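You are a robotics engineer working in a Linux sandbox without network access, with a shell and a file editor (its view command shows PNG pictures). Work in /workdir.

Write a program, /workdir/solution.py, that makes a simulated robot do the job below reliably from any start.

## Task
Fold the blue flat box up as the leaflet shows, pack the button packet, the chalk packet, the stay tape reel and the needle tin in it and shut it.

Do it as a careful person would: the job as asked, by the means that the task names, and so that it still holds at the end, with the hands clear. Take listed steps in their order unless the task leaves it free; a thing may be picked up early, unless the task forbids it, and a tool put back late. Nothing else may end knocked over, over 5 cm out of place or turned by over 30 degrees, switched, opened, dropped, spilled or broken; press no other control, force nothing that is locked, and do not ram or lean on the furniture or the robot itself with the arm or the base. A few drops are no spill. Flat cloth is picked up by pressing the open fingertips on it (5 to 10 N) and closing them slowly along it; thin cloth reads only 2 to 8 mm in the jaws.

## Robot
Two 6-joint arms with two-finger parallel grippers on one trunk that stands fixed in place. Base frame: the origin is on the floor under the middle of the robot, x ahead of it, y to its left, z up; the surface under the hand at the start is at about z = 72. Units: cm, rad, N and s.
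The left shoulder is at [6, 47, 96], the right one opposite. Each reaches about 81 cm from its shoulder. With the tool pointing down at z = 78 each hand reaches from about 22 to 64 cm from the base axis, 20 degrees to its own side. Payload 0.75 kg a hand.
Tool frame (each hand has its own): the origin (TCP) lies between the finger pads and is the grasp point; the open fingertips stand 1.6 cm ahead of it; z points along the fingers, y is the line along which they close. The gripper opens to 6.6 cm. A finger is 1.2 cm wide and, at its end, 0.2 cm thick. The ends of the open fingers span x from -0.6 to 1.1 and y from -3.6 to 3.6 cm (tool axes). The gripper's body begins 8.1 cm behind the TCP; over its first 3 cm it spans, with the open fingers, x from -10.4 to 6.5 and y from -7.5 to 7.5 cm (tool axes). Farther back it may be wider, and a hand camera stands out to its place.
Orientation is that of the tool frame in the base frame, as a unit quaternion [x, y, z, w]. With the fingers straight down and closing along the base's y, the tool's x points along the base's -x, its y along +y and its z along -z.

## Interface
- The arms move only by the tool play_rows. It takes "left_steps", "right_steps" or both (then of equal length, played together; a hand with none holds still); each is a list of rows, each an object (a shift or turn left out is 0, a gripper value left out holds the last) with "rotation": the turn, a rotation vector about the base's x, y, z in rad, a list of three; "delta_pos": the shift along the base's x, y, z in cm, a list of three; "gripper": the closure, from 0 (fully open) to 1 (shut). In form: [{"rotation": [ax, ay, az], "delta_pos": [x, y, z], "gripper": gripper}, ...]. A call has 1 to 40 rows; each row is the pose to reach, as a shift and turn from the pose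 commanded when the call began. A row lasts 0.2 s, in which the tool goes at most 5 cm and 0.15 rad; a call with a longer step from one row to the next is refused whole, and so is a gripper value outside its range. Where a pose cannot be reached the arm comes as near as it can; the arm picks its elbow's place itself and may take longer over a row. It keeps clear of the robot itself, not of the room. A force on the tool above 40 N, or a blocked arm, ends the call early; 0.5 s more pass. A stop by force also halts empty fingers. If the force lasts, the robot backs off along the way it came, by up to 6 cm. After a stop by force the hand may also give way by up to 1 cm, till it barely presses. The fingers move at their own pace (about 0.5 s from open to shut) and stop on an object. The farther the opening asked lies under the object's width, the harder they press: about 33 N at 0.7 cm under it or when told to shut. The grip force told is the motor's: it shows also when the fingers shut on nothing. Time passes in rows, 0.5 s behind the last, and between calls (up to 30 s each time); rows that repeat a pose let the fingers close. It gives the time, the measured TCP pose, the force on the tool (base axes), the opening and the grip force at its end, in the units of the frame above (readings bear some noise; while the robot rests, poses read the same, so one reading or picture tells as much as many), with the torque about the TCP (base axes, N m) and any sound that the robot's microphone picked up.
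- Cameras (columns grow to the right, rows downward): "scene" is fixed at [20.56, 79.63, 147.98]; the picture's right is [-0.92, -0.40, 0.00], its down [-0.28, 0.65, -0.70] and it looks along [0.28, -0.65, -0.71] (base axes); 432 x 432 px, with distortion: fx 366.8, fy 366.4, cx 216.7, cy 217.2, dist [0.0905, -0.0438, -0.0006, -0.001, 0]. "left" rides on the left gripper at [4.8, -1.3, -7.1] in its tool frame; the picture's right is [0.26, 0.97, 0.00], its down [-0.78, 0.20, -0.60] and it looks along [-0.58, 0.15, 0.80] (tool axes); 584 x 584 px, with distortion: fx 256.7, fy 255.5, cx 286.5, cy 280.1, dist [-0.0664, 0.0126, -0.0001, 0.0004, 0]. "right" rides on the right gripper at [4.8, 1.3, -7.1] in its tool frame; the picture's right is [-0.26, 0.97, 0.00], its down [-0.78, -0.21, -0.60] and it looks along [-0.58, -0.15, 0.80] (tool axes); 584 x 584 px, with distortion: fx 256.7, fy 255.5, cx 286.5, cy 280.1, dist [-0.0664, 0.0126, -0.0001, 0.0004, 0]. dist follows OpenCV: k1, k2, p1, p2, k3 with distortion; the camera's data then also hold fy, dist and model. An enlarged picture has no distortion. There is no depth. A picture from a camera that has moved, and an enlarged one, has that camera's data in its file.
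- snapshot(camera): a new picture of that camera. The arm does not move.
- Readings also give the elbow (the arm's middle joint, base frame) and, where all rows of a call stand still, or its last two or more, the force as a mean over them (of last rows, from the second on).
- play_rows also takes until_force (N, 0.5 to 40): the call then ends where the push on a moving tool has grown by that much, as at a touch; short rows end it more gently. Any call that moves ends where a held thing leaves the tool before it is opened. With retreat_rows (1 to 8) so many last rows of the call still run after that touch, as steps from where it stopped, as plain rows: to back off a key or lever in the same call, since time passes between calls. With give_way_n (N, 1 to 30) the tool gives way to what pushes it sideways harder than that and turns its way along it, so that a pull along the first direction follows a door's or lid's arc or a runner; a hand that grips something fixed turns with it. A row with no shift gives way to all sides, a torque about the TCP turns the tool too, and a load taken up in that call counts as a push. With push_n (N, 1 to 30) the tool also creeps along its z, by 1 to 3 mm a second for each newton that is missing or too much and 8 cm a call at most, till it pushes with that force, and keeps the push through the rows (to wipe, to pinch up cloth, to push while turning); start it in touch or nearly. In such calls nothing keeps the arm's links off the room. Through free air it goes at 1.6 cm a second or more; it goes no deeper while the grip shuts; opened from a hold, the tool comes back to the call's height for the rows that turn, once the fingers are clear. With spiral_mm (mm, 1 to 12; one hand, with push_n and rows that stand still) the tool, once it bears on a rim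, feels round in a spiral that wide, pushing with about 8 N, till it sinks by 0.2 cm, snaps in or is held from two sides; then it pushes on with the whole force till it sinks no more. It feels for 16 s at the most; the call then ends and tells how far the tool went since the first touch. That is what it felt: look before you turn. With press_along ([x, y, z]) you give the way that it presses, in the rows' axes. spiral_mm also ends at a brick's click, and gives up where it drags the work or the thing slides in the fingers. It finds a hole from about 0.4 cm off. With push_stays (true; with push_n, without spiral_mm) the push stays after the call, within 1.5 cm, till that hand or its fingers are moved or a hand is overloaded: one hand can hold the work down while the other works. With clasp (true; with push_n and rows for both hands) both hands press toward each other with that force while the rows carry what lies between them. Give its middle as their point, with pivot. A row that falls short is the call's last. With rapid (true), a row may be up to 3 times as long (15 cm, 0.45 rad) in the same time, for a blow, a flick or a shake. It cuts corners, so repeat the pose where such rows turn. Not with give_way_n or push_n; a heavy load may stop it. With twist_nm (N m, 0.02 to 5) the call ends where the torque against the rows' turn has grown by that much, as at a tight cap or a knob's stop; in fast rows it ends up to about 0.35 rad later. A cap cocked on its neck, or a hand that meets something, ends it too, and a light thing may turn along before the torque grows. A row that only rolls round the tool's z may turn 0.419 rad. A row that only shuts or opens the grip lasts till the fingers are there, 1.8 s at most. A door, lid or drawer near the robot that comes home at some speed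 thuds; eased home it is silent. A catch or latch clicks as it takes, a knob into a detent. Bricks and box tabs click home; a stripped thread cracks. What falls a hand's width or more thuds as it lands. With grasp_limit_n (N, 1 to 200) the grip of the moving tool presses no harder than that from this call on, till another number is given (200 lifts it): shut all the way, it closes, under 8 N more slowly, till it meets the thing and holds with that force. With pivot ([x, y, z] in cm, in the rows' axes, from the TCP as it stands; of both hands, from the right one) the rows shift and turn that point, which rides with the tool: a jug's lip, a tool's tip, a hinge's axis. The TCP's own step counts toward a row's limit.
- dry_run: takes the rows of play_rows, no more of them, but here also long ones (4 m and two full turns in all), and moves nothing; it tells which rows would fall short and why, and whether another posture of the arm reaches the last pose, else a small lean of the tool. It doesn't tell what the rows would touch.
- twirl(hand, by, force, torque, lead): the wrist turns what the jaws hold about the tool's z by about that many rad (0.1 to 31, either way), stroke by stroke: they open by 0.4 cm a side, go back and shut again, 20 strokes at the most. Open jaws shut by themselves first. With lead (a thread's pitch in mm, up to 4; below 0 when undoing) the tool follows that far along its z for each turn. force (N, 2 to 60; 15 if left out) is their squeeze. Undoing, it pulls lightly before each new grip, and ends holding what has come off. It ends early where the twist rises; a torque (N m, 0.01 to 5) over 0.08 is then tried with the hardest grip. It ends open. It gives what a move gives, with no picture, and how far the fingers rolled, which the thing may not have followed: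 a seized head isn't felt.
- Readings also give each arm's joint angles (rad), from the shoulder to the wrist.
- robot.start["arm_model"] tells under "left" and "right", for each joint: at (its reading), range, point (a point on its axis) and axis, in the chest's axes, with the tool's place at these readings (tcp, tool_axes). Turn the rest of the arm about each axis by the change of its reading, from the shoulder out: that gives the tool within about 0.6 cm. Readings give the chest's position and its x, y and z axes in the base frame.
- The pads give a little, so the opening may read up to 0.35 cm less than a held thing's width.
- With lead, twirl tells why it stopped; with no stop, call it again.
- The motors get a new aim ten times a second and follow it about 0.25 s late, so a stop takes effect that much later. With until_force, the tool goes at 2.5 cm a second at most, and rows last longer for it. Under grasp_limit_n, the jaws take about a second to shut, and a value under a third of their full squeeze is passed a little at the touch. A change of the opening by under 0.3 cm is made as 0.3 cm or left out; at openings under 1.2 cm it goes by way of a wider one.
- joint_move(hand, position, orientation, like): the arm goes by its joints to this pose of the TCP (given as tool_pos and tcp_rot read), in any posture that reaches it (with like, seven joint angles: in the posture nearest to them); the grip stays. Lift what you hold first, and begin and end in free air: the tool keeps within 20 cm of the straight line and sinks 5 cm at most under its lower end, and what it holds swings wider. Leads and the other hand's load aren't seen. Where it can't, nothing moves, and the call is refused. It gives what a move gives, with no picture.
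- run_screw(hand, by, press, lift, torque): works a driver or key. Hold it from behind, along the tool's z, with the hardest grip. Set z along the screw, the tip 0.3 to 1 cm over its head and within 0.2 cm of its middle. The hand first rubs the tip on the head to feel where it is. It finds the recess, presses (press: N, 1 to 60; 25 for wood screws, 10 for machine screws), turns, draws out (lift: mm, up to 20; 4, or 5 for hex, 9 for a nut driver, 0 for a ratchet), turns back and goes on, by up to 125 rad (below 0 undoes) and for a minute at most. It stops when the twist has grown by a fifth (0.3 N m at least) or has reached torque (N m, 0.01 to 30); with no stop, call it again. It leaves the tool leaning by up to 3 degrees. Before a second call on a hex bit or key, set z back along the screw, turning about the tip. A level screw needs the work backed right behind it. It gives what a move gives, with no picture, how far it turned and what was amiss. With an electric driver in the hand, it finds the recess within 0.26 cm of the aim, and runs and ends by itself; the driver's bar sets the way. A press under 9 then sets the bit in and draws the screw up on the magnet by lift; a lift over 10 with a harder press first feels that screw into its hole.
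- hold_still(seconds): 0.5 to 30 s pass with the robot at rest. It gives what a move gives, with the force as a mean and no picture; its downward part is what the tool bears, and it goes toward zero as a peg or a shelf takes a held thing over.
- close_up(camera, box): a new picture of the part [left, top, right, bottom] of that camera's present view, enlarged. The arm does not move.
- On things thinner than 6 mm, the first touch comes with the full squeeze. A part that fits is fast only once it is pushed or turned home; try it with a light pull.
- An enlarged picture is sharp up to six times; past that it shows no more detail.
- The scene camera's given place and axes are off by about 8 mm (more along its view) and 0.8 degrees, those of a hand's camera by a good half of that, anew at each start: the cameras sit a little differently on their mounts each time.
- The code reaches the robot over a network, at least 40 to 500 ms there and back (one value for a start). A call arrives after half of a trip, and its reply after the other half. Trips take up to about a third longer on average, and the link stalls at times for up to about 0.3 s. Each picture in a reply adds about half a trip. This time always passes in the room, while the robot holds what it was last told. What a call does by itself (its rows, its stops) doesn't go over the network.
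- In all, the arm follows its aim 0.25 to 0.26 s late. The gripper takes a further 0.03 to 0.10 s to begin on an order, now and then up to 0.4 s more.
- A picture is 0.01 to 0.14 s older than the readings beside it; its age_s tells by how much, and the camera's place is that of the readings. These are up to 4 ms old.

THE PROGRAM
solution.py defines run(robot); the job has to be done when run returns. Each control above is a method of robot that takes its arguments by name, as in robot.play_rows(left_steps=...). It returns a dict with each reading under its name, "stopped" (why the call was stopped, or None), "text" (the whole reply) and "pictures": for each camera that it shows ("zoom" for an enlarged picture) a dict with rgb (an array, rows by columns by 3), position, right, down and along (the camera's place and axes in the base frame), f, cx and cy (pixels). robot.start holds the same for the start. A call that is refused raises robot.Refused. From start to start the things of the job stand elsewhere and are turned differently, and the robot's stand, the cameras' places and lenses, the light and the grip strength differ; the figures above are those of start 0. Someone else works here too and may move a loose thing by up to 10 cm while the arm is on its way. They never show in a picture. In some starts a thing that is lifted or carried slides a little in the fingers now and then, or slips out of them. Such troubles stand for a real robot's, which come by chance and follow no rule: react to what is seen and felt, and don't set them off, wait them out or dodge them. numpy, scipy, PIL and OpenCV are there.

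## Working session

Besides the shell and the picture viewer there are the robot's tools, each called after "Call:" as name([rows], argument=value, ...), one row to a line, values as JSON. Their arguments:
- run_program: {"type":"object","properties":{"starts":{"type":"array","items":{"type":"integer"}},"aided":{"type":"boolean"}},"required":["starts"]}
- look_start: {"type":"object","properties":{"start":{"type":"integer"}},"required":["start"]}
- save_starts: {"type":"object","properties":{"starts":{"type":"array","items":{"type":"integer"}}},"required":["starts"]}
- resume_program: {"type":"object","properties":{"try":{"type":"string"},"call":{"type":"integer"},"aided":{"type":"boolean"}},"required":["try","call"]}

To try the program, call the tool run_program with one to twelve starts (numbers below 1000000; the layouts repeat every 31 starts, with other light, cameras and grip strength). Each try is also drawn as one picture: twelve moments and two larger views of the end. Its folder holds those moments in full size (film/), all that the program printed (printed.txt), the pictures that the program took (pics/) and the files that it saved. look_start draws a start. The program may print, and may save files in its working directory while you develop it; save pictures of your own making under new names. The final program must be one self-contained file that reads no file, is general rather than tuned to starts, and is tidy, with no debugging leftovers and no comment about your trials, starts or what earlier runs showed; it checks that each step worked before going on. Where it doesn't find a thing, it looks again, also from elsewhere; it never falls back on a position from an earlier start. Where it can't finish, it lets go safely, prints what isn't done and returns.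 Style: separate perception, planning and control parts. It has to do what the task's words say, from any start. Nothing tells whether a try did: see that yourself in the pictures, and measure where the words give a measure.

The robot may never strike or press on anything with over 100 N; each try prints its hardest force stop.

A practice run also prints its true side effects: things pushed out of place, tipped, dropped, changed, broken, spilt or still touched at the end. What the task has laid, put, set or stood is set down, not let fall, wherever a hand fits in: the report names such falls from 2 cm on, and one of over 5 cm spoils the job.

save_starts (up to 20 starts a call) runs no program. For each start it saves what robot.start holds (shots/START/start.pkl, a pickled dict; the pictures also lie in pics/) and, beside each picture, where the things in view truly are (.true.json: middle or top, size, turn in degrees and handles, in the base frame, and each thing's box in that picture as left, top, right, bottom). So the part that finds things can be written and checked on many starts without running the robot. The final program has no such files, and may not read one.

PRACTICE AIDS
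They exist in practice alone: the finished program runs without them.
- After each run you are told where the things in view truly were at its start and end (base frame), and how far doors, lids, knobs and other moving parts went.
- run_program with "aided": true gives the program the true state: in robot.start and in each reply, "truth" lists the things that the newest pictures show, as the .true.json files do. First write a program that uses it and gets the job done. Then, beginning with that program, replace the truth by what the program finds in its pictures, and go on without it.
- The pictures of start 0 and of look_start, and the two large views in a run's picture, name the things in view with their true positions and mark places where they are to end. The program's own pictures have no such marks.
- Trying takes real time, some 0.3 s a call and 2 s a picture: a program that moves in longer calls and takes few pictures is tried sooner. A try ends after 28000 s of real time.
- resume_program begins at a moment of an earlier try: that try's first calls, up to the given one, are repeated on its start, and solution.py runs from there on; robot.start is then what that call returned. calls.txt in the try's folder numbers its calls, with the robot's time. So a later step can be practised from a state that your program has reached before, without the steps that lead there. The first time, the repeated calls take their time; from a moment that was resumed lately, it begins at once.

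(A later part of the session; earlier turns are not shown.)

```bash
cd /workdir; cat src/f_search.py src/g_table.py src/g_tt_things.py src/h_reach.py
```

```text
# ---------------------------------------------------------------- perception: finding the carton

CELL = 0.5
GRID_X, GRID_Y = np.meshgrid(np.arange(-10, 100, CELL), np.arange(-70, 90, CELL))
GRID_ORIGIN = np.array([GRID_X[0, 0], GRID_Y[0, 0]])


def seen_from_above(picture, camera, image, height=TABLE_Z, outside=0.0):
    """A map of the picture laid out on the level grid at this height."""
    points = np.stack([GRID_X, GRID_Y, np.full_like(GRID_X, height)], -1)
    pixels = picture.project(points, camera)
    sight = points - camera.p
    pixels[sight @ camera.R[:, 2] < 0.45 * np.linalg.norm(sight, axis=-1)] = -9
    return sample(image, pixels, outside)


def mean_under(votes, outlines, yaw):
    """For each cell, the mean vote that the outlines cover when they lie there, turned by the yaw."""
    half = int(np.linalg.norm(np.vstack(outlines)[:, :2], axis=1).max() / CELL) + 2
    shape = np.zeros((2 * half + 1, 2 * half + 1), np.float32)
    for outline in outlines:
        corners = outline[:, :2] @ turn_deg(EZ, yaw)[:2, :2].T
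        cv2.fillConvexPoly(shape, np.int32((corners / CELL + half) * 16), 1.0, shift=4)
    return cv2.matchTemplate(np.pad(np.float32(votes), half), shape, cv2.TM_CCORR) / shape.sum()


def best_matches(scores, yaws):
    """For each yaw, the best first: the top of the map of scores for it, the yaw, and the place of that top."""
    tops = [(*cv2.minMaxLoc(scores(yaw))[1::2], yaw) for yaw in yaws]
    return [(score, yaw, np.array(cell) * CELL + GRID_ORIGIN) for score, cell, yaw in sorted(tops, reverse=True)]


def blank_guesses(tracker, pictures):
    """The two likeliest poses of the flat blank, end for end; none if too little of it shows."""
    votes = np.mean([seen_from_above(picture, tracker.camera(picture)[0], (2 * picture.card - 1) * (1 - picture.hidden))
                     for picture in pictures], 0)
    outlines = [panel.outline for panel in PANELS.values()]
    matches = best_matches(lambda yaw: mean_under(votes, outlines, yaw), np.arange(-180, 180, 4.0))
    other = next(match for match in matches if abs(wrap_deg(match[1] - matches[0][1])) > 120)
    return [Carton.on_table(*place, yaw) for score, yaw, place in (matches[0], other) if score > 0.15]


def rim_share(tracker, pictures, fold=None):
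    hits, total = tracker.agreement(pictures, fold=fold, lenient=not fold)
    return hits / max(total, 8 if fold else 60)


def fit_blank(tracker, pictures):
    """Set the tracker, calibration and all, by pictures of the flat blank; gives the share of the rim found."""
    trials = []
    for guess in blank_guesses(tracker, pictures):
        trials.append(copy.copy(tracker))
        trials[-1].carton = guess
        trials[-1].fit(pictures, (40, 40, 30, 30, 20, 20, 14, 10, 7, 5, 3, 3))
    tracker.adopt(max(trials, key=lambda trial: rim_share(trial, pictures), default=tracker))
    return rim_share(tracker, pictures)


class Silhouettes:
    """Scores how well a carton's outline covers the blue in some pictures."""

    SHRINK = 3

    def __init__(self, tracker, pictures):
        self.views = [(picture, tracker.camera(picture)[0], cv2.resize(
            (2 * picture.card - 1) * (1 - picture.hidden), None, fx=1 / self.SHRINK, fy=1 / self.SHRINK,
            interpolation=cv2.INTER_AREA)) for picture in pictures]
        self.blue = 100 + sum(votes[votes > 0].sum() for _, _, votes in self.views)

    def score(self, carton):
        outlines = [np.linspace(c, np.roll(c, -1, 0), 3, endpoint=False, axis=1).reshape(-1, 3)
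                    for c in carton.corners().values()]
        points, cuts = np.vstack(outlines), np.cumsum([len(outline) for outline in outlines])[:-1]
        total = 0.0
        for picture, camera, votes in self.views:
            pixels = np.clip((picture.project(points, camera) + 0.5) / self.SHRINK - 0.5, -1e3, 1e3)
            shape = np.zeros(votes.shape, np.uint8)
            for outline in np.split(np.int32(pixels * 16), cuts):
                cv2.fillPoly(shape, [outline], 1, shift=4)
            total += votes[shape > 0].sum()
        return total

    def climb(self, carton, folds, steps=(4.0, 2.0, 1.0, 0.5, 0.25)):
        """The best cover near this carton, by shifting it, turning it and bending the named folds."""
        def varied(base, kind, amount):
            if isinstance(kind, dict):
                return base.changed({name: base.angles[name] + 6 * amount * sense for name, sense in kind.items()})
            shift, yaw = kind
            return base.changed(pose=Pose(base.pose.p + amount * shift, turn_deg(EZ, yaw * amount) @ base.pose.R))

        bends = [{name: 1} for name in folds] + [{name: 1, parent: -1} for name in folds for parent in folds
                                                 if parent in lineage(name)[:-1]]
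        best = self.score(carton)
        for step in steps:
            for _ in range(8):
                before = best
                for kind in [(EX, 0), (EY, 0), (0 * EX, 3)] + (bends if step <= 2.0 else []):
                    for trial in (varied(carton, kind, step), varied(carton, kind, -step)):
                        score = self.score(trial)
                        if score > best + 3:
                            best, carton = score, trial
                            break
                if best == before:
                    break
        return carton


def scan_fold(tracker, pictures, silhouettes, carton, name, span):
    """The carton with one fold set to where its edges and its outline show best."""
    def merit(angle):
        trial = carton.changed({name: angle})
        hits, total = tracker.agreement(pictures, trial, name)
        return hits - 0.35 * total + 0.1 * silhouettes.score(trial) - 4 * ((angle - tracker.carton.angles[name]) / span) ** 2

    angles = tracker.carton.angles[name] + np.arange(-span, span + 1, 3.0)
    return carton.changed({name: max(angles[(angles > -25) & (angles < 185)], key=merit)})


def follow_carton(prior, pictures):
    """A copy of the tracker that is brought up to date with new pictures."""
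    loose = [name for name in FOLDS if prior.doubt(name) > 4]
    silhouettes, rough, tracker = Silhouettes(prior, pictures), copy.copy(prior), copy.copy(prior)
    rough.fit(pictures, (10, 7, 5, 3), silhouettes.climb(prior.carton, loose))
    guess = rough.carton
    for name in loose:
        guess = scan_fold(prior, pictures, silhouettes, guess, name, min(3 * prior.doubt(name), 100))
    tracker.fit(pictures, (6, 5, 4, 3, 3), guess)
    return tracker


def fit_merit(tracker, pictures):
    """How well the tracker's carton fits the pictures, by its edges and by the share of the blue that it covers."""
    silhouettes = Silhouettes(tracker, pictures)
    return rim_share(tracker, pictures) + silhouettes.score(tracker.carton) / silhouettes.blue


def is_convincing(tracker, pictures, folds):
    """Whether most of the rim lies on edges, also that of each of these folds."""
    shown = [name for name in folds if tracker.agreement(pictures, fold=name)[1] > 8]
    return rim_share(tracker, pictures) > 0.62 and all(rim_share(tracker, pictures, name) > 0.3 for name in shown)


# ---------------------------------------------------------------- perception: the free table

def tints(rgb):
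    """Colour without brightness: green against red, and yellow against blue."""
    red, green, blue = np.log(np.moveaxis(np.float32(rgb), -1, 0) + 8)
    return np.stack([green - red, (red + green) / 2 - blue], -1)


def covered_cells(outlines):
    mask = np.zeros(GRID_X.shape, np.uint8)
    for outline in outlines:
        cv2.fillConvexPoly(mask, cv2.convexHull(np.int32((outline[:, :2] - GRID_ORIGIN) / CELL * 16)), 1, shift=4)
    return mask


def bare_table(tracker, pictures):
    """The grid cells at which some picture shows the green that the table has round the carton."""
    under = covered_cells(tracker.carton.corners().values())
    around = cv2.dilate(under, disc(14)) > cv2.dilate(under, disc(3))
    bare = np.zeros(GRID_X.shape, bool)
    for picture in pictures:
        tint = seen_from_above(picture, tracker.camera(picture)[0], tints(picture.smooth) * (1 - picture.hidden[..., None]))
        greenish = around & (tint[..., 0] > 0.12)
        if greenish.sum() > 100:
            table = np.median(tint[greenish], 0)
            along, across = tint @ unit(table), tint @ unit([-table[1], table[0]])
            bare |= (along > 0.35 * np.linalg.norm(table)) & (np.abs(across) < 0.6 * along)
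    return cv2.morphologyEx(cv2.morphologyEx(np.uint8(bare), cv2.MORPH_CLOSE, disc(1)), cv2.MORPH_OPEN, disc(3))


BOARD_SIDE, BOARD_Z = 17.0, TABLE_Z + 0.8


def rectangle(length, width):
    return np.array([(1, -1, 0), (1, 1, 0), (-1, 1, 0), (-1, -1, 0)]) * [length / 2, width / 2, 0]


def find_board(tracker, pictures, bare):
    """The pose of the board, a square gap in the bare table with wood and red in it; None if there is none."""
    counts = 0.0
    for picture in pictures:
        green, yellow = cv2.split(tints(picture.smooth))
        telling = np.float32((1 - picture.hidden) * (picture.smooth.min(-1) < 235))
        kinds = np.dstack([telling, telling * ((green < 0.0) & (yellow > 0.07)), telling * (green < -0.42)])
        counts += seen_from_above(picture, tracker.camera(picture)[0], kinds, BOARD_Z + 0.5)
    wood, red = np.moveaxis(counts[..., 1:] / (counts[..., :1] + 0.5), -1, 0)
    table = bare | cv2.dilate(covered_cells(tracker.carton.corners().values()), disc(2))
    votes = ((1.0 - table) * (0.4 + 0.6 * wood) + 2 * red) * (np.hypot(GRID_X, GRID_Y) < 78)
    inner, outer = [rectangle(BOARD_SIDE, BOARD_SIDE)], [rectangle(BOARD_SIDE, BOARD_SIDE) * 2 ** 0.5]

    def scores(yaw):
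        return mean_under(votes, inner, yaw) * (2 * mean_under(table, outer, yaw) - mean_under(table, inner, yaw))

    score, yaw, place = best_matches(scores, np.arange(0, 90, 4.0))[0]
    return Pose([*place, BOARD_Z], turn_deg(EZ, yaw)) if score > 0.3 else None


# ---------------------------------------------------------------- perception: the things to be packed

class TopView:
    """A picture laid out on the level plane of the items' tops, round a point, with the run of its edges."""

    STEP = 0.12

    def __init__(self, picture, camera, middle, radius):
        span = np.arange(-radius - 4, radius + 4, self.STEP)
        self.corner, self.radius = middle + [span[0], span[0], 0], radius
        offsets = np.stack(np.meshgrid(span, span, [0.0]), -1)[:, :, 0]
        pixels = picture.project(middle + offsets + ITEM_HEIGHT * EZ, camera)
        rgb = sample(picture.smooth, pixels)
        self.tint = tints(rgb)
        self.open = cv2.erode(np.float32(sample(picture.fingers, pixels, 1.0) < 0.1), disc(2))
        shades = np.dstack([np.log(rgb.mean(-1) + 8), 2 * self.tint])
        dx, dy = (cv2.Sobel(shades, cv2.CV_32F, *order) / 8 for order in ((1, 0), (0, 1)))
        xx, xy, yy = ((a * b).sum(-1) for a, b in ((dx, dx), (dx, dy), (dy, dy)))
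        self.runs = np.array([xx - yy, 2 * xy]) * self.open / (xx + yy + 0.018 ** 2)
        self.within = np.linalg.norm(offsets, axis=-1) < radius

    def stencil(self, points, weights):
        half = int(3.5 / self.STEP)
        kernel = np.zeros((2 * half + 1, 2 * half + 1), np.float32)
        np.add.at(kernel, tuple(np.int32(points[:, 1::-1] / self.STEP + half + 0.5).T), weights / len(points))
        return kernel

    def match(self, item, yaw, coloured):
        """For each cell, how well the item's rim runs along edges there on all four sides, round the right colour."""
        points, normals = (a @ turn_deg(EZ, yaw).T for a in item.outline(120))
        doubled = np.array([normals[:, 0] ** 2 - normals[:, 1] ** 2, 2 * normals[:, 0] * normals[:, 1]])
        sides = [sum(cv2.filter2D(run, -1, self.stencil(points[side], weights[side]))
                     for run, weights in zip(self.runs, doubled)) for side in np.split(np.arange(120), 4)]
        share = cv2.filter2D(coloured, -1, self.stencil(points - 0.35 * normals, 1.0))
        return (0.6 * np.mean(sides, 0) + 0.4 * np.min(sides, 0)) * np.clip(share / 0.7, 0, 1) * self.within

    def find(self, item):
        """The item's likeliest pose, and a score up to 1. Where it is sought closely, glare may hide its colour."""
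        def best_of(yaws):
            return max((*cv2.minMaxLoc(self.match(item, yaw, coloured))[1::2], yaw) for yaw in yaws)

        coloured = (item.has_tint(self.tint) | (self.radius < 2.5)) * self.open
        score, cell, yaw = best_of([0] if item.is_round else range(0, 180, 7))
        if not item.is_round:
            score, cell, yaw = best_of(yaw + np.arange(-3.0, 4.0, 1.5))
        return Pose(self.corner + [*np.array(cell) * self.STEP, 0], turn_deg(EZ, yaw)), score


# ---------------------------------------------------------------- planning: what an arm can do, and where

PLATFORM_FRONT, PLATFORM_HEIGHT = 17.5, 12.0
TIGHTEST_ELBOW = 2.87
HAND_POINTS = np.array([[x, y, z] for x in (-3, 3) for y in (-7.5, 7.5) for z in (-8.1, -11)]
                       + [[-10.4, y, z] for y in (-2.3, 2.3) for z in (-8.1, -12)] + [[6.5, 0, -7]]
                       + [[x, y, -20] for x in (-4, 4) for y in (-4, 4)])


def stacked(poses):
    return np.array([pose.p for pose in poses]), np.array([pose.R for pose in poses])


def tool_at(tip, z, y):
    """The tool pose with the middle between the fingertips at this point."""
    R = axes_from(z, y)
    return Pose(tip - R @ [TIP_X, 0, TIP_Z], R)


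def map_values(grid, points):
    cells = np.int32((points[..., :2] - GRID_ORIGIN) / CELL + 0.5)
    return grid[np.clip(cells[..., 1], 0, len(grid) - 1), np.clip(cells[..., 0], 0, grid.shape[1] - 1)]


class Room:
    """What the hands and the carton have to keep clear of."""

    UNKNOWN_HEIGHT = 10.0

    def __init__(self):
        self.edge, self.far, self.low = PLATFORM_FRONT, 62.0, 0.0
        self.free = np.zeros(GRID_X.shape, np.uint8)
        self.space, self.space_aloft, self.heights = np.zeros((3, *GRID_X.shape), np.float32)

    def learn(self, bare, carton):
        """Take in the bare table: its near edge, the leaflet's foot, and where things may stand."""
        under = cv2.dilate(covered_cells(carton.corners().values()), disc(3))
        labels = cv2.connectedComponents(bare | under | self.free)[1]
        self.free = np.uint8(labels == np.median(labels[under > 0]))
        rows = (bare & self.free)[np.abs(GRID_Y[:, 0] - 20) < 35] > 0
        self.edge = float(np.percentile(GRID_X[0, rows[rows.any(1)].argmax(1)], 20))
        self.free[GRID_X < self.edge + 2] = 1
        blocked = (self.free == 0) & (GRID_X > 55) & (np.abs(GRID_Y - 25) < 15)
        self.far = float(GRID_X[blocked].min(initial=75.0))
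        self.space = cv2.distanceTransform(self.free, cv2.DIST_L2, 5) * CELL
        self.heights = np.float32(self.space < 1.0) * self.UNKNOWN_HEIGHT

    def lower(self, outline, height):
        """Note that nothing within this outline stands higher, so that the hands and the lid may pass over it."""
        cells = covered_cells([outline])
        self.heights[cells > 0] = np.minimum(self.heights[cells > 0], height)
        self.space_aloft, self.low = cv2.distanceTransform(self.free | cells, cv2.DIST_L2, 5) * CELL, height

    def clearance(self, p, R):
        """For tool poses, the least room left round the hand's body, in cm."""
        points = p[..., None, :] + np.einsum("...ij,nj->...ni", R, HAND_POINTS)
        x, y, z = np.moveaxis(points - TABLE_Z * EZ, -1, 0)
        gaps = [z + 1.5 - map_values(self.heights, points), np.maximum(x - PLATFORM_FRONT, z - PLATFORM_HEIGHT),
                np.maximum(self.far - x + 0.25 * z, -15 - y)]
        return np.min(gaps, (0, -1))

    def berth(self, points):
        """For sets of the carton's points, the least room left round them, in cm."""
        aloft = map_values(self.space_aloft, points) * (points[..., 2] > TABLE_Z + self.low + 1.0)
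        return np.minimum(np.maximum(map_values(self.space, points), aloft), points[..., 0] - PLATFORM_FRONT).min(-1)


def path_merit(linkage, room, p, R):
    """For paths (second last axis of p): the joints along the better wrist posture, and an ease from 1 down.

    Below 0 the path is out of reach, runs into a joint's limit or the room, or spins the wrist too fast.
    """
    first = linkage.solve(p[..., 0, :], R[..., 0, :, :])[0]
    clear = room.clearance(p, R).min(-1) / 3.0
    options = []
    for start in (first, linkage.flipped(first)):
        q, spare = linkage.track(p, R, start)
        jerk = np.abs(np.diff(q, axis=-2, prepend=q[..., :1, :])).max((-1, -2))
        terms = [clear, (spare.min(-1) - 1.0) / 7.0, (linkage.slack(q).min(-1) - 0.08) / 0.4, (0.75 - jerk) / 0.5,
                 (TIGHTEST_ELBOW - q[..., 2].max(-1)) / 0.25]
        options.append((q, np.minimum(np.min(terms, 0), 1.0) - 0.03 * np.abs(q[..., 3]).mean(-1)))
    (q0, ease0), (q1, ease1) = options
    return np.where((ease0 >= ease1)[..., None, None], q0, q1), np.maximum(ease0, ease1)


def view_poses(mount, target, distance, slopes):
    """Tool poses from which the hand camera has the target just above the fingertips."""
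    sight_in_tool = unit(mount.R @ [0, -0.22, 1])
    poses = []
    for slope in slopes:
        for bearing in np.arange(0, 360, 45 if slope < 80 else 120):
            sight = -np.array([cosd(slope) * cosd(bearing), cosd(slope) * sind(bearing), sind(slope)])
            for roll in np.arange(0, 360, 45):
                R = axes_from(sight, [cosd(roll), sind(roll), 0]) @ axes_from(sight_in_tool, EY).T
                if R[2, 2] < -0.55:
                    poses.append(Pose(target - distance * sight - R @ mount.p, R))
    return poses


def reachable_views(tracker, room, hand, target, distance, slopes, floor):
    """Easy poses, with their joints, that show the target and keep the fingers off the carton and above the floor.

    If there are only a few at this distance, those from farther off are added.
    """
    rim, views = rim_points(tracker.carton), []
    for farther in (0, 5, 10):
        poses = view_poses(tracker.mount(hand), target, distance + farther, slopes)
        p, R = stacked(poses)
        q, ease = path_merit(tracker.linkages[hand], room, p[:, None], R[:, None])
        good = np.flatnonzero((ease > 0.3) & (p[:, 2] > floor) & (np.abs(q[:, 0, 3]) < 1.9))
        views += [(poses[i], q[i, 0]) for i in good if tool_gap(poses[i], rim) > 2.0]
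        if len(views) > 9:
            break
    return [pose for pose, _ in views], np.array([q for _, q in views]).reshape(-1, 6)


def calibration_postures(tracker, room, hand, target, start, count):
    """Postures that show the target and differ from each other as much as may be, in a handy order."""
    _, options = reachable_views(tracker, room, hand, target, 28, (50, 70), TABLE_Z + 12)
    options = options[np.abs(options[:, 5]) < 2.4]
    chosen, weights = [start], np.array([2, 2, 2, 1, 2, 0.7])
    for _ in range(min(count, len(options))):
        gaps = np.min([np.linalg.norm((options - q) * weights, axis=1) for q in chosen], 0)
        chosen.append(options[gaps.argmax()])
    return sorted(chosen[1:], key=lambda q: q[3] + 0.3 * q[5])


def telling_view(tracker, room, hand, template, start, folds, taken):
    """The posture from which the hand camera tells most about these folds and the carton's place."""
    carton, mount = tracker.carton, tracker.mount(hand)
    corners = carton.corners()
    target = np.mean([corners[name].mean(0) for name in ["floor", *folds]], 0)
    poses, options = reachable_views(tracker, room, hand, target, 27, (52, 68), ceiling(carton))
    if not poses:
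        return None
    nearby = np.argsort(np.abs(options - start).sum(1))[:32]
    placed, merits = carton.placements(), []
    for index in nearby:
        camera = poses[index] @ mount
        chosen, points, _, _ = visible_rim(carton, camera.p)
        pixels = template.project(points, camera)
        seen = template.in_view(pixels, 10) & (sample(template.fingers, pixels[None], 1.0)[0] < 0.1)
        merit = np.log(seen.sum() + 5.0) - 0.12 * np.abs(options[index] - start).sum()
        for name in folds:
            swing = np.cross(placed[name].R @ PANELS[name].axis, points - placed[name](PANELS[name].hinge))
            motion = np.linalg.norm(template.project(points + 0.02 * swing, camera) - pixels, axis=1)
            merit += 0.5 * np.log((motion ** 2)[seen & RIM_MOVED_BY[chosen, FOLDS.index(name)]].sum() + 1) / len(folds)
        merits.append(merit - sum(3 * np.exp(-np.linalg.norm(camera.p - eye) / 12) for eye in taken))
    return options[nearby[np.argmax(merits)]]
```

```bash
cd /workdir; cat src/i_sites.py src/j_moves.py
```

```text
# ---------------------------------------------------------------- planning: ways to move, and sites for the carton

HAND_BOXES = np.array([[(-3.0, -7.5, -11.0), (3.0, 7.5, -8.1)], [(-10.4, -2.3, -12.0), (0.0, 2.3, -8.1)],
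                       [(3.5, -3.0, -9.0), (6.5, 3.0, -6.0)], [(-4.0, -4.0, -22.0), (4.0, 4.0, -11.0)]])


def rim_points(carton, every=3):
    placed = list(carton.placements().values())
    R, p = np.array([pose.R for pose in placed]), np.array([pose.p for pose in placed])
    return np.einsum("nij,nj->ni", R[RIM_PANEL[::every]], RIM_POINT[::every]) + p[RIM_PANEL[::every]]


def hand_gap(pose, points):
    """How near the hand's body comes to any of the points."""
    local = pose.inverse()(points)[:, None]
    return np.maximum(HAND_BOXES[:, 0] - local, local - HAND_BOXES[:, 1]).max(-1).min()


def tool_gap(pose, points):
    """How near the hand's body or its fingers come to any of the points."""
    return min(hand_gap(pose, points), np.linalg.norm(points - pose.p + 1.5 * EZ, axis=1).min() - 1)


def ceiling(carton):
    """The height at which the fingers pass over the carton and the small things on the table."""
    return max(TABLE_Z + 9, rim_points(carton)[:, 2].max() + 4.5)


class Way:
    """One way to make a move: the tool's poses, led in from above, and the carton's state at each."""

    def __init__(self, poses, states, lead=5.0, cost=0.0, clears=None, **details):
        self.poses, self.states, self.cost = poses, states, cost
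        self.hover = poses[0].shifted(-lead * poses[0].R[:, 2])
        self.top = self.hover.shifted(EZ * max(0.0, (clears or ceiling(states[0])) - self.hover.p[2]))
        self.__dict__.update(details)

    def fits(self):
        """Whether the hand's body keeps off the carton."""
        pairs = list(zip([self.hover] + self.poses, self.states[:1] + self.states))
        return min(hand_gap(pose, rim_points(state)) for pose, state in pairs[::2] + pairs[-1:]) > 0.2

    def outline(self):
        states = self.states[::max(1, len(self.states) // 5)] + self.states[-1:]
        points = np.vstack([rim_points(state, 5) for state in states])
        points = points[np.argsort(points[:, 2])]
        return points[np.unique(np.round(points[:, :2] / 2), axis=0, return_index=True)[1]]

    def merit(self, linkage, room, shifts=np.zeros((1, 3)), turns=np.eye(3)[None]):
        """The joints along the way and its ease, for the carton as it lies or moved by each turn and shift."""
        p, R = stacked(densified([self.top, self.top, self.hover, *self.poses], 2.0))
        return path_merit(linkage, room, np.einsum("gij,nj->gni", turns, p) + shifts[:, None], turns[:, None] @ R)


def easiest(ways, linkage, room, start):
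    """Index, first posture and ease of the best of the ways, for an arm in the start posture."""
    rated = [(index, *way.merit(linkage, room)) for index, way in enumerate(ways) if way.fits()]
    if not rated:
        return None, None, -1.0
    index, q, ease = max(rated, key=lambda r: (
        min(r[2][0], 0.6) - ways[r[0]].cost * (r[2][0] > 0.1) - 0.02 * np.abs(r[1][0, 0] - start).sum()))
    return index, q[0, 0], float(ease[0])


def slide(carton, shift, yaw, shares):
    """Turns and shifts (shares along the last axis) that slide the carton by so much, spinning about its middle."""
    middle = rim_points(carton).mean(0)
    turns = spin(2, np.radians(np.multiply.outer(yaw, shares)))
    return turns, middle + np.asarray(shift)[..., None, :] * shares[:, None] - turns @ middle


class Sites:
    """Places on the table that the carton could be slid to, and how well each suits some moves."""

    def __init__(self, carton, room, yaws=np.arange(-240, 241, 8)):
        self.carton, self.room = carton, room
        grid = np.array([(x, y, 0, yaw) for x in range(26, 57, 2) for y in range(0, 52, 2) for yaw in yaws], float)
        self.travels, self.yaws = (grid[:, :3] - rim_points(carton).mean(0)) * [1, 1, 0], grid[:, 3]
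        self.turns, self.shifts = (a[:, 0] for a in slide(carton, self.travels, self.yaws, np.ones(1)))
        self.keep(self.moved(carton.pose.p[None])[:, 0, 0] > room.edge + 4)
        self.keep(room.berth(self.moved(rim_points(carton, 5))) > 1.0)

    def moved(self, points):
        return np.einsum("gij,nj->gni", self.turns, points) + self.shifts[:, None]

    def keep(self, chosen):
        self.travels, self.yaws, self.turns, self.shifts = (
            a[chosen] for a in (self.travels, self.yaws, self.turns, self.shifts))

    def ease(self, ways, linkage, wanted):
        """At each of the wanted sites, the ease of the best of the ways."""
        best = np.where(wanted, 0.0, 1.0)
        for way in filter(Way.fits, ways):
            roomy = np.minimum(self.room.berth(self.moved(way.outline())) / 4,
                               (self.moved(stacked(way.poses)[0])[..., 0].min(1) - self.room.edge - 3) / 4)
            open_ = np.flatnonzero((roomy > best) & (best < 0.6))
            if len(open_):
                ease = way.merit(linkage, self.room, self.shifts[open_], self.turns[open_])[1] - way.cost
                best[open_] = np.maximum(best[open_], np.minimum(ease, roomy[open_]))
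        return best * wanted

    def access(self, tools, linkage):
        """For each site, the ease of sliding the carton there with the hand in the best of these poses."""
        turns, shifts = slide(self.carton, self.travels, self.yaws, np.linspace(0, 1, 16))
        points = rim_points(self.carton, 7)
        berths = self.room.berth(np.einsum("gsij,nj->gsni", turns, points) + shifts[:, :, None])
        eases = [path_merit(linkage, self.room, turns @ tool.p + shifts, turns @ tool.R)[1] for tool in tools]
        return np.where(berths.min(1) >= np.minimum(0.5, berths[:, 0] - 0.3), np.max(eases, 0), -1.0)

    def distances(self, travel=(0, 0, 0), yaw=0.0):
        return np.linalg.norm(self.travels - travel, axis=1) + 0.25 * np.abs(self.yaws - yaw)

    def pose(self, index):
        return Pose(self.shifts[index], self.turns[index]) @ self.carton.pose


# ---------------------------------------------------------------- planning: the folding moves

FLIPS = (1, -1)
LOWEST_PINCH, RAISED = 43.0, 33.0
SPRUNG = {"front wall": 52.0, "wall top": 58.0, "inner wall": 35.0, "left side": 85.0, "right side": 85.0}


def rest_after(peak, held=False):
    """The angle to which a crease springs back; it keeps more of a fold that is held for a while."""
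    return max(0.0, (0.66 if held else 0.57) * (peak - 13))


def between(a, b, share):
    return Carton(a.pose.toward(b.pose, share),
                  {name: a.angles[name] + share * (b.angles[name] - a.angles[name]) for name in FOLDS})


def morph(*cartons, step=6.0):
    """States that lead through the given ones, at most so many degrees apart."""
    states = [cartons[0]]
    for a, b in zip(cartons, cartons[1:]):
        change = max([abs(a.angles[name] - b.angles[name]) for name in FOLDS] + [6 * pose_gap(a.pose, b.pose)])
        states += [between(a, b, share) for share in np.linspace(0, 1, int(change / step) + 2)[1:]]
    return states


class Hold:
    """A pinch on a panel: the point of its rim, the way in from there, how deep, and any extra thickness."""

    def __init__(self, panel, rim, inward, depth, thickness=0.0):
        self.panel, self.depth, self.thickness = panel, depth, thickness
        self.rim, self.inward = np.array([*rim, thickness / 2]), unit([*inward, 0.0])

    def pose(self, carton, flip):
        return carton.placements()[self.panel] @ tool_at(self.rim + self.depth * self.inward, self.inward, flip * EZ)

    def point(self, carton):
        return carton.placements()[self.panel](self.rim)


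def end_hold(name, depth):
    panel = PANELS[name]
    return Hold(name, (panel.hinge + panel.length * panel.out)[:2], -panel.out[:2], depth)


def ear_hold(name):
    panel = PANELS[name]
    side = np.sign(panel.hinge[0])
    return Hold(name, (side * 13.7, panel.hinge[1] + 3.4 * panel.out[1]), (-side, 0), 2.0)


def wall_hold(depth):
    return Hold("front wall", (0, -12.1), (0, 1), depth, thickness=0.7)


class Leg:
    """A stretch of a pinched move: its states, the force to bear down with, and a press and a pause at its end."""

    def __init__(self, states, bear=None, lift=None, stage=5, press=None, pause=0.0):
        self.states, self.bear, self.lift, self.stage, self.press, self.pause = states, bear, lift, stage, press, pause


def pinch_way(carton, hold, flip, legs, beyond=(), **details):
    """Pinch the panel and lead it along the legs; one that lies lower than they begin is scooped up first."""
    states = [state for leg in legs for state in leg.states]
    first, lying = (hold.pose(state, flip) for state in (states[0], carton))
    tip, across = np.array([TIP_X, 0, TIP_Z]), first.R[:, 1]
    scoop = (hold.point(carton) - lying(tip)) @ across
    entry = first.shifted(lying(tip) - first(tip) + across * scoop / 2)
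    poses = [entry] + [hold.pose(state, flip) for state in states] + [pose for pose, _ in beyond]
    return Way(poses, [carton] + states + [state for _, state in beyond], hold.depth + 3, hold=hold, flip=flip,
               legs=legs, opening=max(2.0, 1.6 + abs(scoop)) + hold.thickness, **details)


def pry_pose(crease, inset, lean, opening, flip, lift=0.0):
    """One fingertip stands on the parent panel by the crease, the other by the rim of the panel to be raised."""
    across, up = np.array([cosd(lean), 0, sind(lean)]), np.array([-sind(lean), 0, cosd(lean)])
    return crease @ tool_at(np.array([-inset, 0, CARD / 2 + lift]) + across * opening / 2, -up, flip * across)


def pry_course(length, inset, angle, leans):
    """The panel's angle and the fingers' opening at each lean, if its rim does not slip on the finger."""
    angles = np.arange(angle, 140.0, 0.5)
    span = np.array([inset + length * cosd(angles), length * sind(angles) - CARD / 2])
    seat = span[:, 0] @ [-sind(leans[0]), cosd(leans[0])]
    openings = np.sqrt(np.maximum((span ** 2).sum(0) - seat ** 2, 0.01))
    needed = np.maximum.accumulate(np.degrees(np.arctan2(span[1], span[0]) - np.arctan2(seat, openings)))
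    return np.interp(leans, needed, angles), np.interp(leans, needed, openings)


def pry_ways(carton, name):
    """Clamp the panel's rim against a finger that holds its parent down, and lean the hand over that finger."""
    crease, angle, length = carton.crease(name), carton.angles[name], PANELS[name].length
    inset = min(1.4, 5.6 - length) if angle < 8 else min(2.0, 5.9 - length * cosd(angle))
    ways = []
    for last, cost in ((45, 0.0), (34, 0.3)):
        leans = np.linspace(-np.degrees(CARD / (inset + length)) if angle < 8 else -0.7, last, 7)
        angles, openings = pry_course(length, inset, angle, leans)
        ways += [Way([pry_pose(crease, inset, *key, flip) for key in zip(leans, openings)],
                     [carton.changed({name: reached}) for reached in angles], cost=cost, name=name, crease=crease,
                     inset=inset, flip=flip, leans=leans, openings=openings) for flip in FLIPS]
    return ways


def entries(name, angle):
    """Angles at which a pinch may take a panel that lies at this one, each with its deepest hold and its cost."""
    length = PANELS[name].length
    options = [(max(angle, LOWEST_PINCH), 0.0)] + [(angle + slant, slant ** 2 / 4000) for slant in (22, 38)
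                                                   if angle + slant < 92]
    depths = [(length * sind(angle) - 0.75) / (sind(entry) * cosd(entry - angle)) for entry, _ in options]
    return [(end_hold(name, min(length - 1.4, depth)), *option) for depth, option in zip(depths, options)]


def bend_ways(carton, name, peak, pause=0.0):
    """Pinch a panel at its far rim and fold it to the peak, the table taking the load."""
    top = carton.changed({name: peak})
    rest = carton.changed({name: max(carton.angles[name], rest_after(peak, pause > 0), LOWEST_PINCH)})
    return [pinch_way(carton, hold, flip, [Leg(morph(carton.changed({name: entry}), top), bear=6, pause=pause),
                                           Leg(morph(top, rest), bear=5, stage=20)], cost=cost)
            for hold, entry, cost in entries(name, carton.angles[name]) for flip in FLIPS]


def ear_ways(carton, name, peak=156.0):
    """Twist an ear in; its side is leant out meanwhile, so that the carton digs in rather than turns along."""
    side, angle = PANELS[name].parent, carton.angles[name]
    leant = carton.changed({side: 66.0, name: angle + 15})
    top = leant.changed({name: peak})
    legs = [Leg(morph(carton, leant, top), bear=6, pause=15.0),
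            Leg(morph(top, carton.changed({name: rest_after(peak - 10, True)})), bear=4, stage=20)]
    return [pinch_way(carton, ear_hold(name), flip, legs) for flip in FLIPS]


def pitched(carton, wall, angle):
    """The tray tipped over a wall's crease, with that wall flat on the table."""
    crease = carton.crease(wall)
    return carton.changed({wall: angle}, Pose.about(crease.p, crease.R[:, 1] * np.radians(angle)) @ carton.pose)


def propped(carton, pitch, slope):
    """The tray tipped forward and raised, standing on the far end of its sloping front flaps."""
    crease = carton.crease("front wall")
    length = sum(PANELS[name].length for name in lineage("inner wall"))
    hinge = crease([length * (1 - cosd(slope)), 0, length * sind(slope)])
    tipped = Pose(hinge - crease.p) @ Pose.about(crease.p, crease.R[:, 1] * np.radians(pitch))
    return carton.changed({"front wall": pitch - slope}, tipped @ carton.pose)


def front_wall_ways(carton, peak=88.0):
    """Hold a side, stand the tray on the end of its front flaps and press it down, which folds the front wall up."""
    angle = carton.angles["front wall"]
    rise = [propped(carton, *key) for key in np.linspace((0, -angle), (45 + angle, 45), 9)]
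    keys = np.vstack([np.linspace((45 + angle, 45), (peak - 6, 32), 8), np.linspace((peak - 6, 32), (peak, 0), 7)[1:]])
    rest = rest_after(peak + 4, True)
    back = [pitched(carton, "front wall", pitch) for pitch in np.linspace(peak, rest, 5)]
    legs = [Leg(rise, stage=8), Leg([propped(carton, *key) for key in keys], stage=3, press=18, pause=10.0),
            Leg(back + [state.changed({"front wall": rest}) for state in (
                pitched(carton, "front wall", pitch) for pitch in np.linspace(rest, 0, 8)[1:])], lift=0.3, stage=20)]
    ways = []
    for name, side in (("left side", -1), ("right side", 1)):
        for slant in (35, 45):
            inward, depth = np.array([-side * cosd(slant), -sind(slant)]), 2.0 / cosd(slant)
            hold = Hold(name, np.array([side * 11.85, -5.9]) - depth * inward, inward, depth)
            ways += [pinch_way(carton, hold, flip, legs) for flip in FLIPS]
    return ways


def wall_top_fold_ways(carton):
    """Pinch the inner wall and the wall top as one, and fold them over against the sloping front wall."""
    wall = max(carton.angles["front wall"], 45.0)
    top = carton.changed({"front wall": 62.0, "wall top": 90.0, "inner wall": 0.0})
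    rest = top.changed({"front wall": wall, "wall top": rest_after(85, True)})
    legs = [Leg(morph(carton, top), bear=9, lift=0.0, stage=4, pause=8.0), Leg(morph(top, rest), stage=20)]
    return [pinch_way(carton, end_hold("inner wall", 5.0), flip, legs) for flip in FLIPS]


def back_wall_ways(carton, peak=88.0):
    """Hold the double wall and tip the tray up over the back wall, which stays on the table."""
    rest = rest_after(peak)
    rise = [pitched(carton, "back wall", pitch).changed({"back wall": max(pitch, carton.angles["back wall"])})
            for pitch in np.linspace(0, peak, 17)]
    back = [pitched(carton, "back wall", pitch).changed({"back wall": max(pitch, rest)})
            for pitch in np.linspace(peak, 0, 14)]
    legs = [Leg(rise[:4], stage=3), Leg(rise[3:], bear=12, stage=2, pause=15.0), Leg(back, lift=0.3, stage=20)]
    return [pinch_way(carton, wall_hold(3.2), flip, legs) for flip in FLIPS]


def fork_pose(crease, flip, finger, point, elevation, opening, lean=0.0):
    """The outer (1) or inner (-1) fingertip is at the point (outward, up) of a section across the crease.

    The hand may lean along the crease; then it is a corner of the fingertip that is at the point.
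    """
    across = np.array([sind(elevation), 0, cosd(elevation)])
    ahead = np.array([cosd(elevation), 0, -sind(elevation)])
    middle = np.array([point[0], 0, point[1]]) - finger * across * opening / 2 - 0.5 * sind(abs(lean)) * ahead
    return crease @ tool_at(middle, turn_deg(across, lean) @ ahead, -flip * across)


def rolled_front(carton, total):
    """The upright front wall with its inner wall turned so far from lying flat."""
    top = np.interp(total, [90, 160, 200, 240, 270], [0, 55, 72, 85, 90])
    return carton.changed({"front wall": 90.0, "wall top": top, "inner wall": total - 90 - top})


def on_inner_wall(total, out):
    """The point (outward, up) on the rolled inner wall's upper face, so far from its crease."""
    carton = rolled_front(Carton(Pose()), total)
    point = carton.placements()["inner wall"](PANELS["inner wall"].hinge + [0, -out, -CARD / 2])
    return carton.crease("front wall").inverse()(point)[[0, 2]]


# The pinch is eased into a push: finger at work, turn of the inner wall, place on it, tool's elevation, opening.
ROLL_KEYS = [(1, 163, 2.55, 17, 0.3), (1, 179, 2.5, 22, 1.6), (1, 184, 2.4, 45, 2.7), (1, 187, 2.4, 70, 3.0),
             (1, 191, 2.4, 94, 3.0), (1, 191, 2.4, 88, 0.0), (-1, 191, 2.5, 62, 0.0), (-1, 192, 2.6, 64, 2.8),
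             (-1, 195, 2.8, 74, 6.2), (-1, 203, 3.0, 92, 6.2), (-1, 216, 3.0, 96, 4.8), (-1, 231, 3.3, 92, 3.3),
             (-1, 245, 4.15, 90, 2.7)]


def roll_ways(carton):
    """Pinch the inner wall, lead it over the ears, then push it down with one finger while the other backs the wall."""
    crease, over = carton.crease("front wall"), rolled_front(carton, ROLL_KEYS[0][1])
    legs = [Leg(morph(carton, over), lift=0.0, stage=5, press=11)]
    ways = []
    for flip in FLIPS:
        keys = [(finger, on_inner_wall(total, out), elevation, opening)
                for finger, total, out, elevation, opening in ROLL_KEYS]
        beyond = [(fork_pose(crease, flip, *key), rolled_front(carton, row[1])) for key, row in zip(keys, ROLL_KEYS)]
        ways.append(pinch_way(carton, end_hold("inner wall", 1.9), flip, legs, beyond, keys=keys, crease=crease))
    return ways


def squeeze_ways(carton):
    """Straddle the double wall low down."""
    crease = carton.crease("front wall")
    return [Way([fork_pose(crease, flip, 1, (CARD / 2, 0.8), 90, 1.0)], [carton], 6.5, flip=flip, crease=crease)
            for flip in FLIPS]


def wall_top_ways(carton):
    """Stand both fingertips on the top of the double wall."""
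    crease = carton.crease("front wall")
    return [Way([crease @ tool_at(np.array([-0.7, 0, 5.5]), -EZ, flip * EY)], [carton], 4.0) for flip in FLIPS]


def slid(carton, goal, about_yaw):
    """The carton's poses on the way to the goal, turning by about so much."""
    middle = rim_points(carton).mean(0)
    travel = (goal @ carton.pose.inverse())(middle) - middle
    yaw = about_yaw + wrap_deg(goal.yaw - carton.pose.yaw - about_yaw)
    shares = np.linspace(0, 1, int(max(abs(yaw) / 6, np.linalg.norm(travel) / 1.5)) + 2)
    return [Pose(shift, R) @ carton.pose for R, shift in zip(*slide(carton, travel, yaw, shares))]


def carry_ways(carton, goal, yaw):
    """Slide the carton to the goal, holding it by the double wall or a raised side."""
    grips = [entry for name in SIDES if carton.angles[name] > RAISED for entry in entries(name, carton.angles[name])]
    if is_rolled(carton):
        grips = [(wall_hold(2.5), carton.angles["front wall"], -0.2)] + grips
    poses, ways = slid(carton, goal, yaw), []
    for hold, entry, cost in grips:
        low, upright = {hold.panel: entry}, {hold.panel: entry if entry > 72 else 85.0}
        legs = [Leg(morph(carton.changed(low), carton.changed(upright)), stage=20),
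                Leg([carton.changed(upright, pose) for pose in poses], lift=0.3, stage=40),
                Leg(morph(carton.changed(upright, goal), carton.changed(low, goal)), lift=0.15, stage=20)]
        ways += [pinch_way(carton, hold, flip, legs, cost=cost, carrying=hold.pose(legs[1].states[0], flip))
                 for flip in FLIPS]
    return ways


def drag_ways(carton, goal, yaw):
    """Slide the blank to the goal, without turning it, by pressing on its floor."""
    poses = slid(carton, goal, yaw)
    tools = [tool_at(EZ * CARD / 2, -EZ, across) for across in (EX, -EX, EY, -EY)]
    return [Way([pose @ tool for pose in poses], [carton.changed(pose=pose) for pose in poses],
                carrying=carton.pose @ tool) for tool in tools]


# ---------------------------------------------------------------- planning: the leaflet's steps

class Move:
    """One handling of the carton: the skill that does it, how to plan it, and the folds that it should leave."""

    def __init__(self, skill, name, plan, outcome, goal=None):
        self.skill, self.name, self.plan, self.outcome, self.goal = skill, name, plan, outcome, goal
        self.key = (skill, name)

    def prospects(self, before):
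        """How the carton may be after the move, the likeliest first, and by how many degrees each fold may differ."""
        after = before.changed(self.outcome, self.goal)
        spreads = {name: 3.0 for name in FOLDS if before.angles[name] > 3}
        spreads.update({name: 8 + 0.3 * abs(angle - before.angles[name]) for name, angle in self.outcome.items()})
        if self.outcome is not LOCKED:
            return [after, between(before, after, 0.5), before], spreads
        return [after, before.changed(SPRUNG), before], {**spreads, **dict.fromkeys(lineage("inner wall"), 12.0)}


def flap_moves(carton, tries, name, wanted, peak):
    """What a flap needs next; each try that falls short makes a little less do."""
    angle = carton.angles[name]
    if angle < RAISED:
        return [Move("pry", name, lambda c: pry_ways(c, name), {name: 20 if angle < 8 else 42})]
    if angle < wanted - 3 * tries["pinch", name]:
        return [Move("pinch", name, lambda c: bend_ways(c, name, peak, 30.0), {name: rest_after(peak, True)})]
    return []


def due_moves(carton, tries, locked):
    """The moves, in any order, that the first unfinished step of the folding calls for."""
    angles = carton.angles
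    if not is_rolled(carton):
        sides = [move for name in SIDES for move in flap_moves(carton, tries, name, 82, 141)]
        ears = [Move("pinch", name, lambda c, name=name: ear_ways(c, name), {name: 88}) for name in EARS
                if angles[name] < (86 if "back" in name else 78) - 3 * tries["pinch", name]]
        slope = sum(angles[name] for name in lineage("inner wall"))
        if slope < 30 and sides + ears:
            return sides or ears
        if slope < 36:
            return [Move("pinch", "front wall", front_wall_ways, {"front wall": 51})]
        if slope < angles["front wall"] + 22:
            return [Move("pinch", "wall top", wall_top_fold_ways, {"front wall": 42, "wall top": 58})]
        return [Move("roll", "inner wall", roll_ways, LOCKED)]
    if not locked and tries["press", "wall top"] > tries["squeeze", "inner wall"]:
        return [Move("squeeze", "inner wall", squeeze_ways, LOCKED)]
    if not locked:
        return [Move("press", "wall top", wall_top_ways, LOCKED)]
    flaps = [move for name in WINGS for move in flap_moves(carton, tries, name, 84, 141)]
    flaps += flap_moves(carton, tries, "lid flap", 55, 110)
    if flaps and angles["back wall"] < 20:
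        return flaps
    if angles["back wall"] < 28:
        return [Move("pinch", "back wall", back_wall_ways, {"back wall": 40})]
    return []


def foreseen(carton, tries, locked, first, count):
    """The first move and those likely to follow it, each with the carton as it will find it."""
    sequence, tries, move = [], tries.copy(), first
    while move and len(sequence) < count:
        sequence.append((move, carton))
        carton, locked = carton.changed(move.outcome), locked or move.skill == "press"
        tries[move.key] += 1
        due = due_moves(carton, tries, locked)
        move = min(due, key=lambda other: other.name != move.name, default=None)
    return sequence


def site_scores(sites, linkage, sequences):
    """Scores each site by how many moves of some sequence, from the first on, it suits."""
    scores = np.zeros(len(sites.yaws))
    for sequence in sequences:
        ease, score = np.ones(len(scores)), np.zeros(len(scores))
        for index, (move, carton) in enumerate(sequence):
            ease = np.minimum(ease, sites.ease(move.plan(carton), linkage, ease > 0.1))
            score += np.clip(ease / 0.5, 0, 1) * (1.0 if index else 3.0)
        scores = np.maximum(scores, score)
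    return scores


def relocation(carton, room, linkage, start, rate):
    """The move that takes the carton to the site that is rated best, or on the way there; None if there is none."""
    for skill, plan, sites in (("pinch", carry_ways, Sites(carton, room)), ("drag", drag_ways, Sites(carton, room, [0]))):
        tools = [way.carrying for way in plan(carton, carton.pose, 0) if easiest([way], linkage, room, start)[2] > 0]
        scores = rate(sites) if tools and len(sites.yaws) else np.zeros(1)
        if scores.max() < 0.5:
            continue
        best = np.argmax(scores - 0.005 * sites.distances())
        nearness = -0.01 * sites.distances(sites.travels[best], sites.yaws[best])
        merits = np.where(scores > 0.5, scores - 0.005 * sites.distances(), nearness)
        access = sites.access(tools, linkage)
        merits = np.where(access > 0.1, merits + np.minimum(access, 0.4), -np.inf)
        for index in np.argsort(-merits)[:8]:
            goal, yaw = sites.pose(index), sites.yaws[index]
            if access[index] > 0.1 and easiest(plan(carton, goal, yaw), linkage, room, start)[2] > 0.05:
                return Move(skill, "floor", lambda c: plan(c, goal, yaw), {}, goal)
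    return None


def next_move(carton, tries, locked, room, linkage, start):
    """The due move that is easiest where the carton lies, else a relocation; None when all folding is done."""
    due = due_moves(carton, tries, locked)
    if not due:
        return None
    eases = [easiest(move.plan(carton), linkage, room, start)[2] for move in due]
    move = next((move for move, ease in zip(due, eases) if ease > 0.2), None)
    if move is None:
        sequences = [foreseen(carton, tries, locked, first, 7) for first in due[:2]]
        move = relocation(carton, room, linkage, start, lambda sites: site_scores(sites, linkage, sequences))
    if move is None and max(eases) < 0:
        raise Trouble(f"there is no room to work on the {due[0].name}")
    return move or due[np.argmax(eases)]
```

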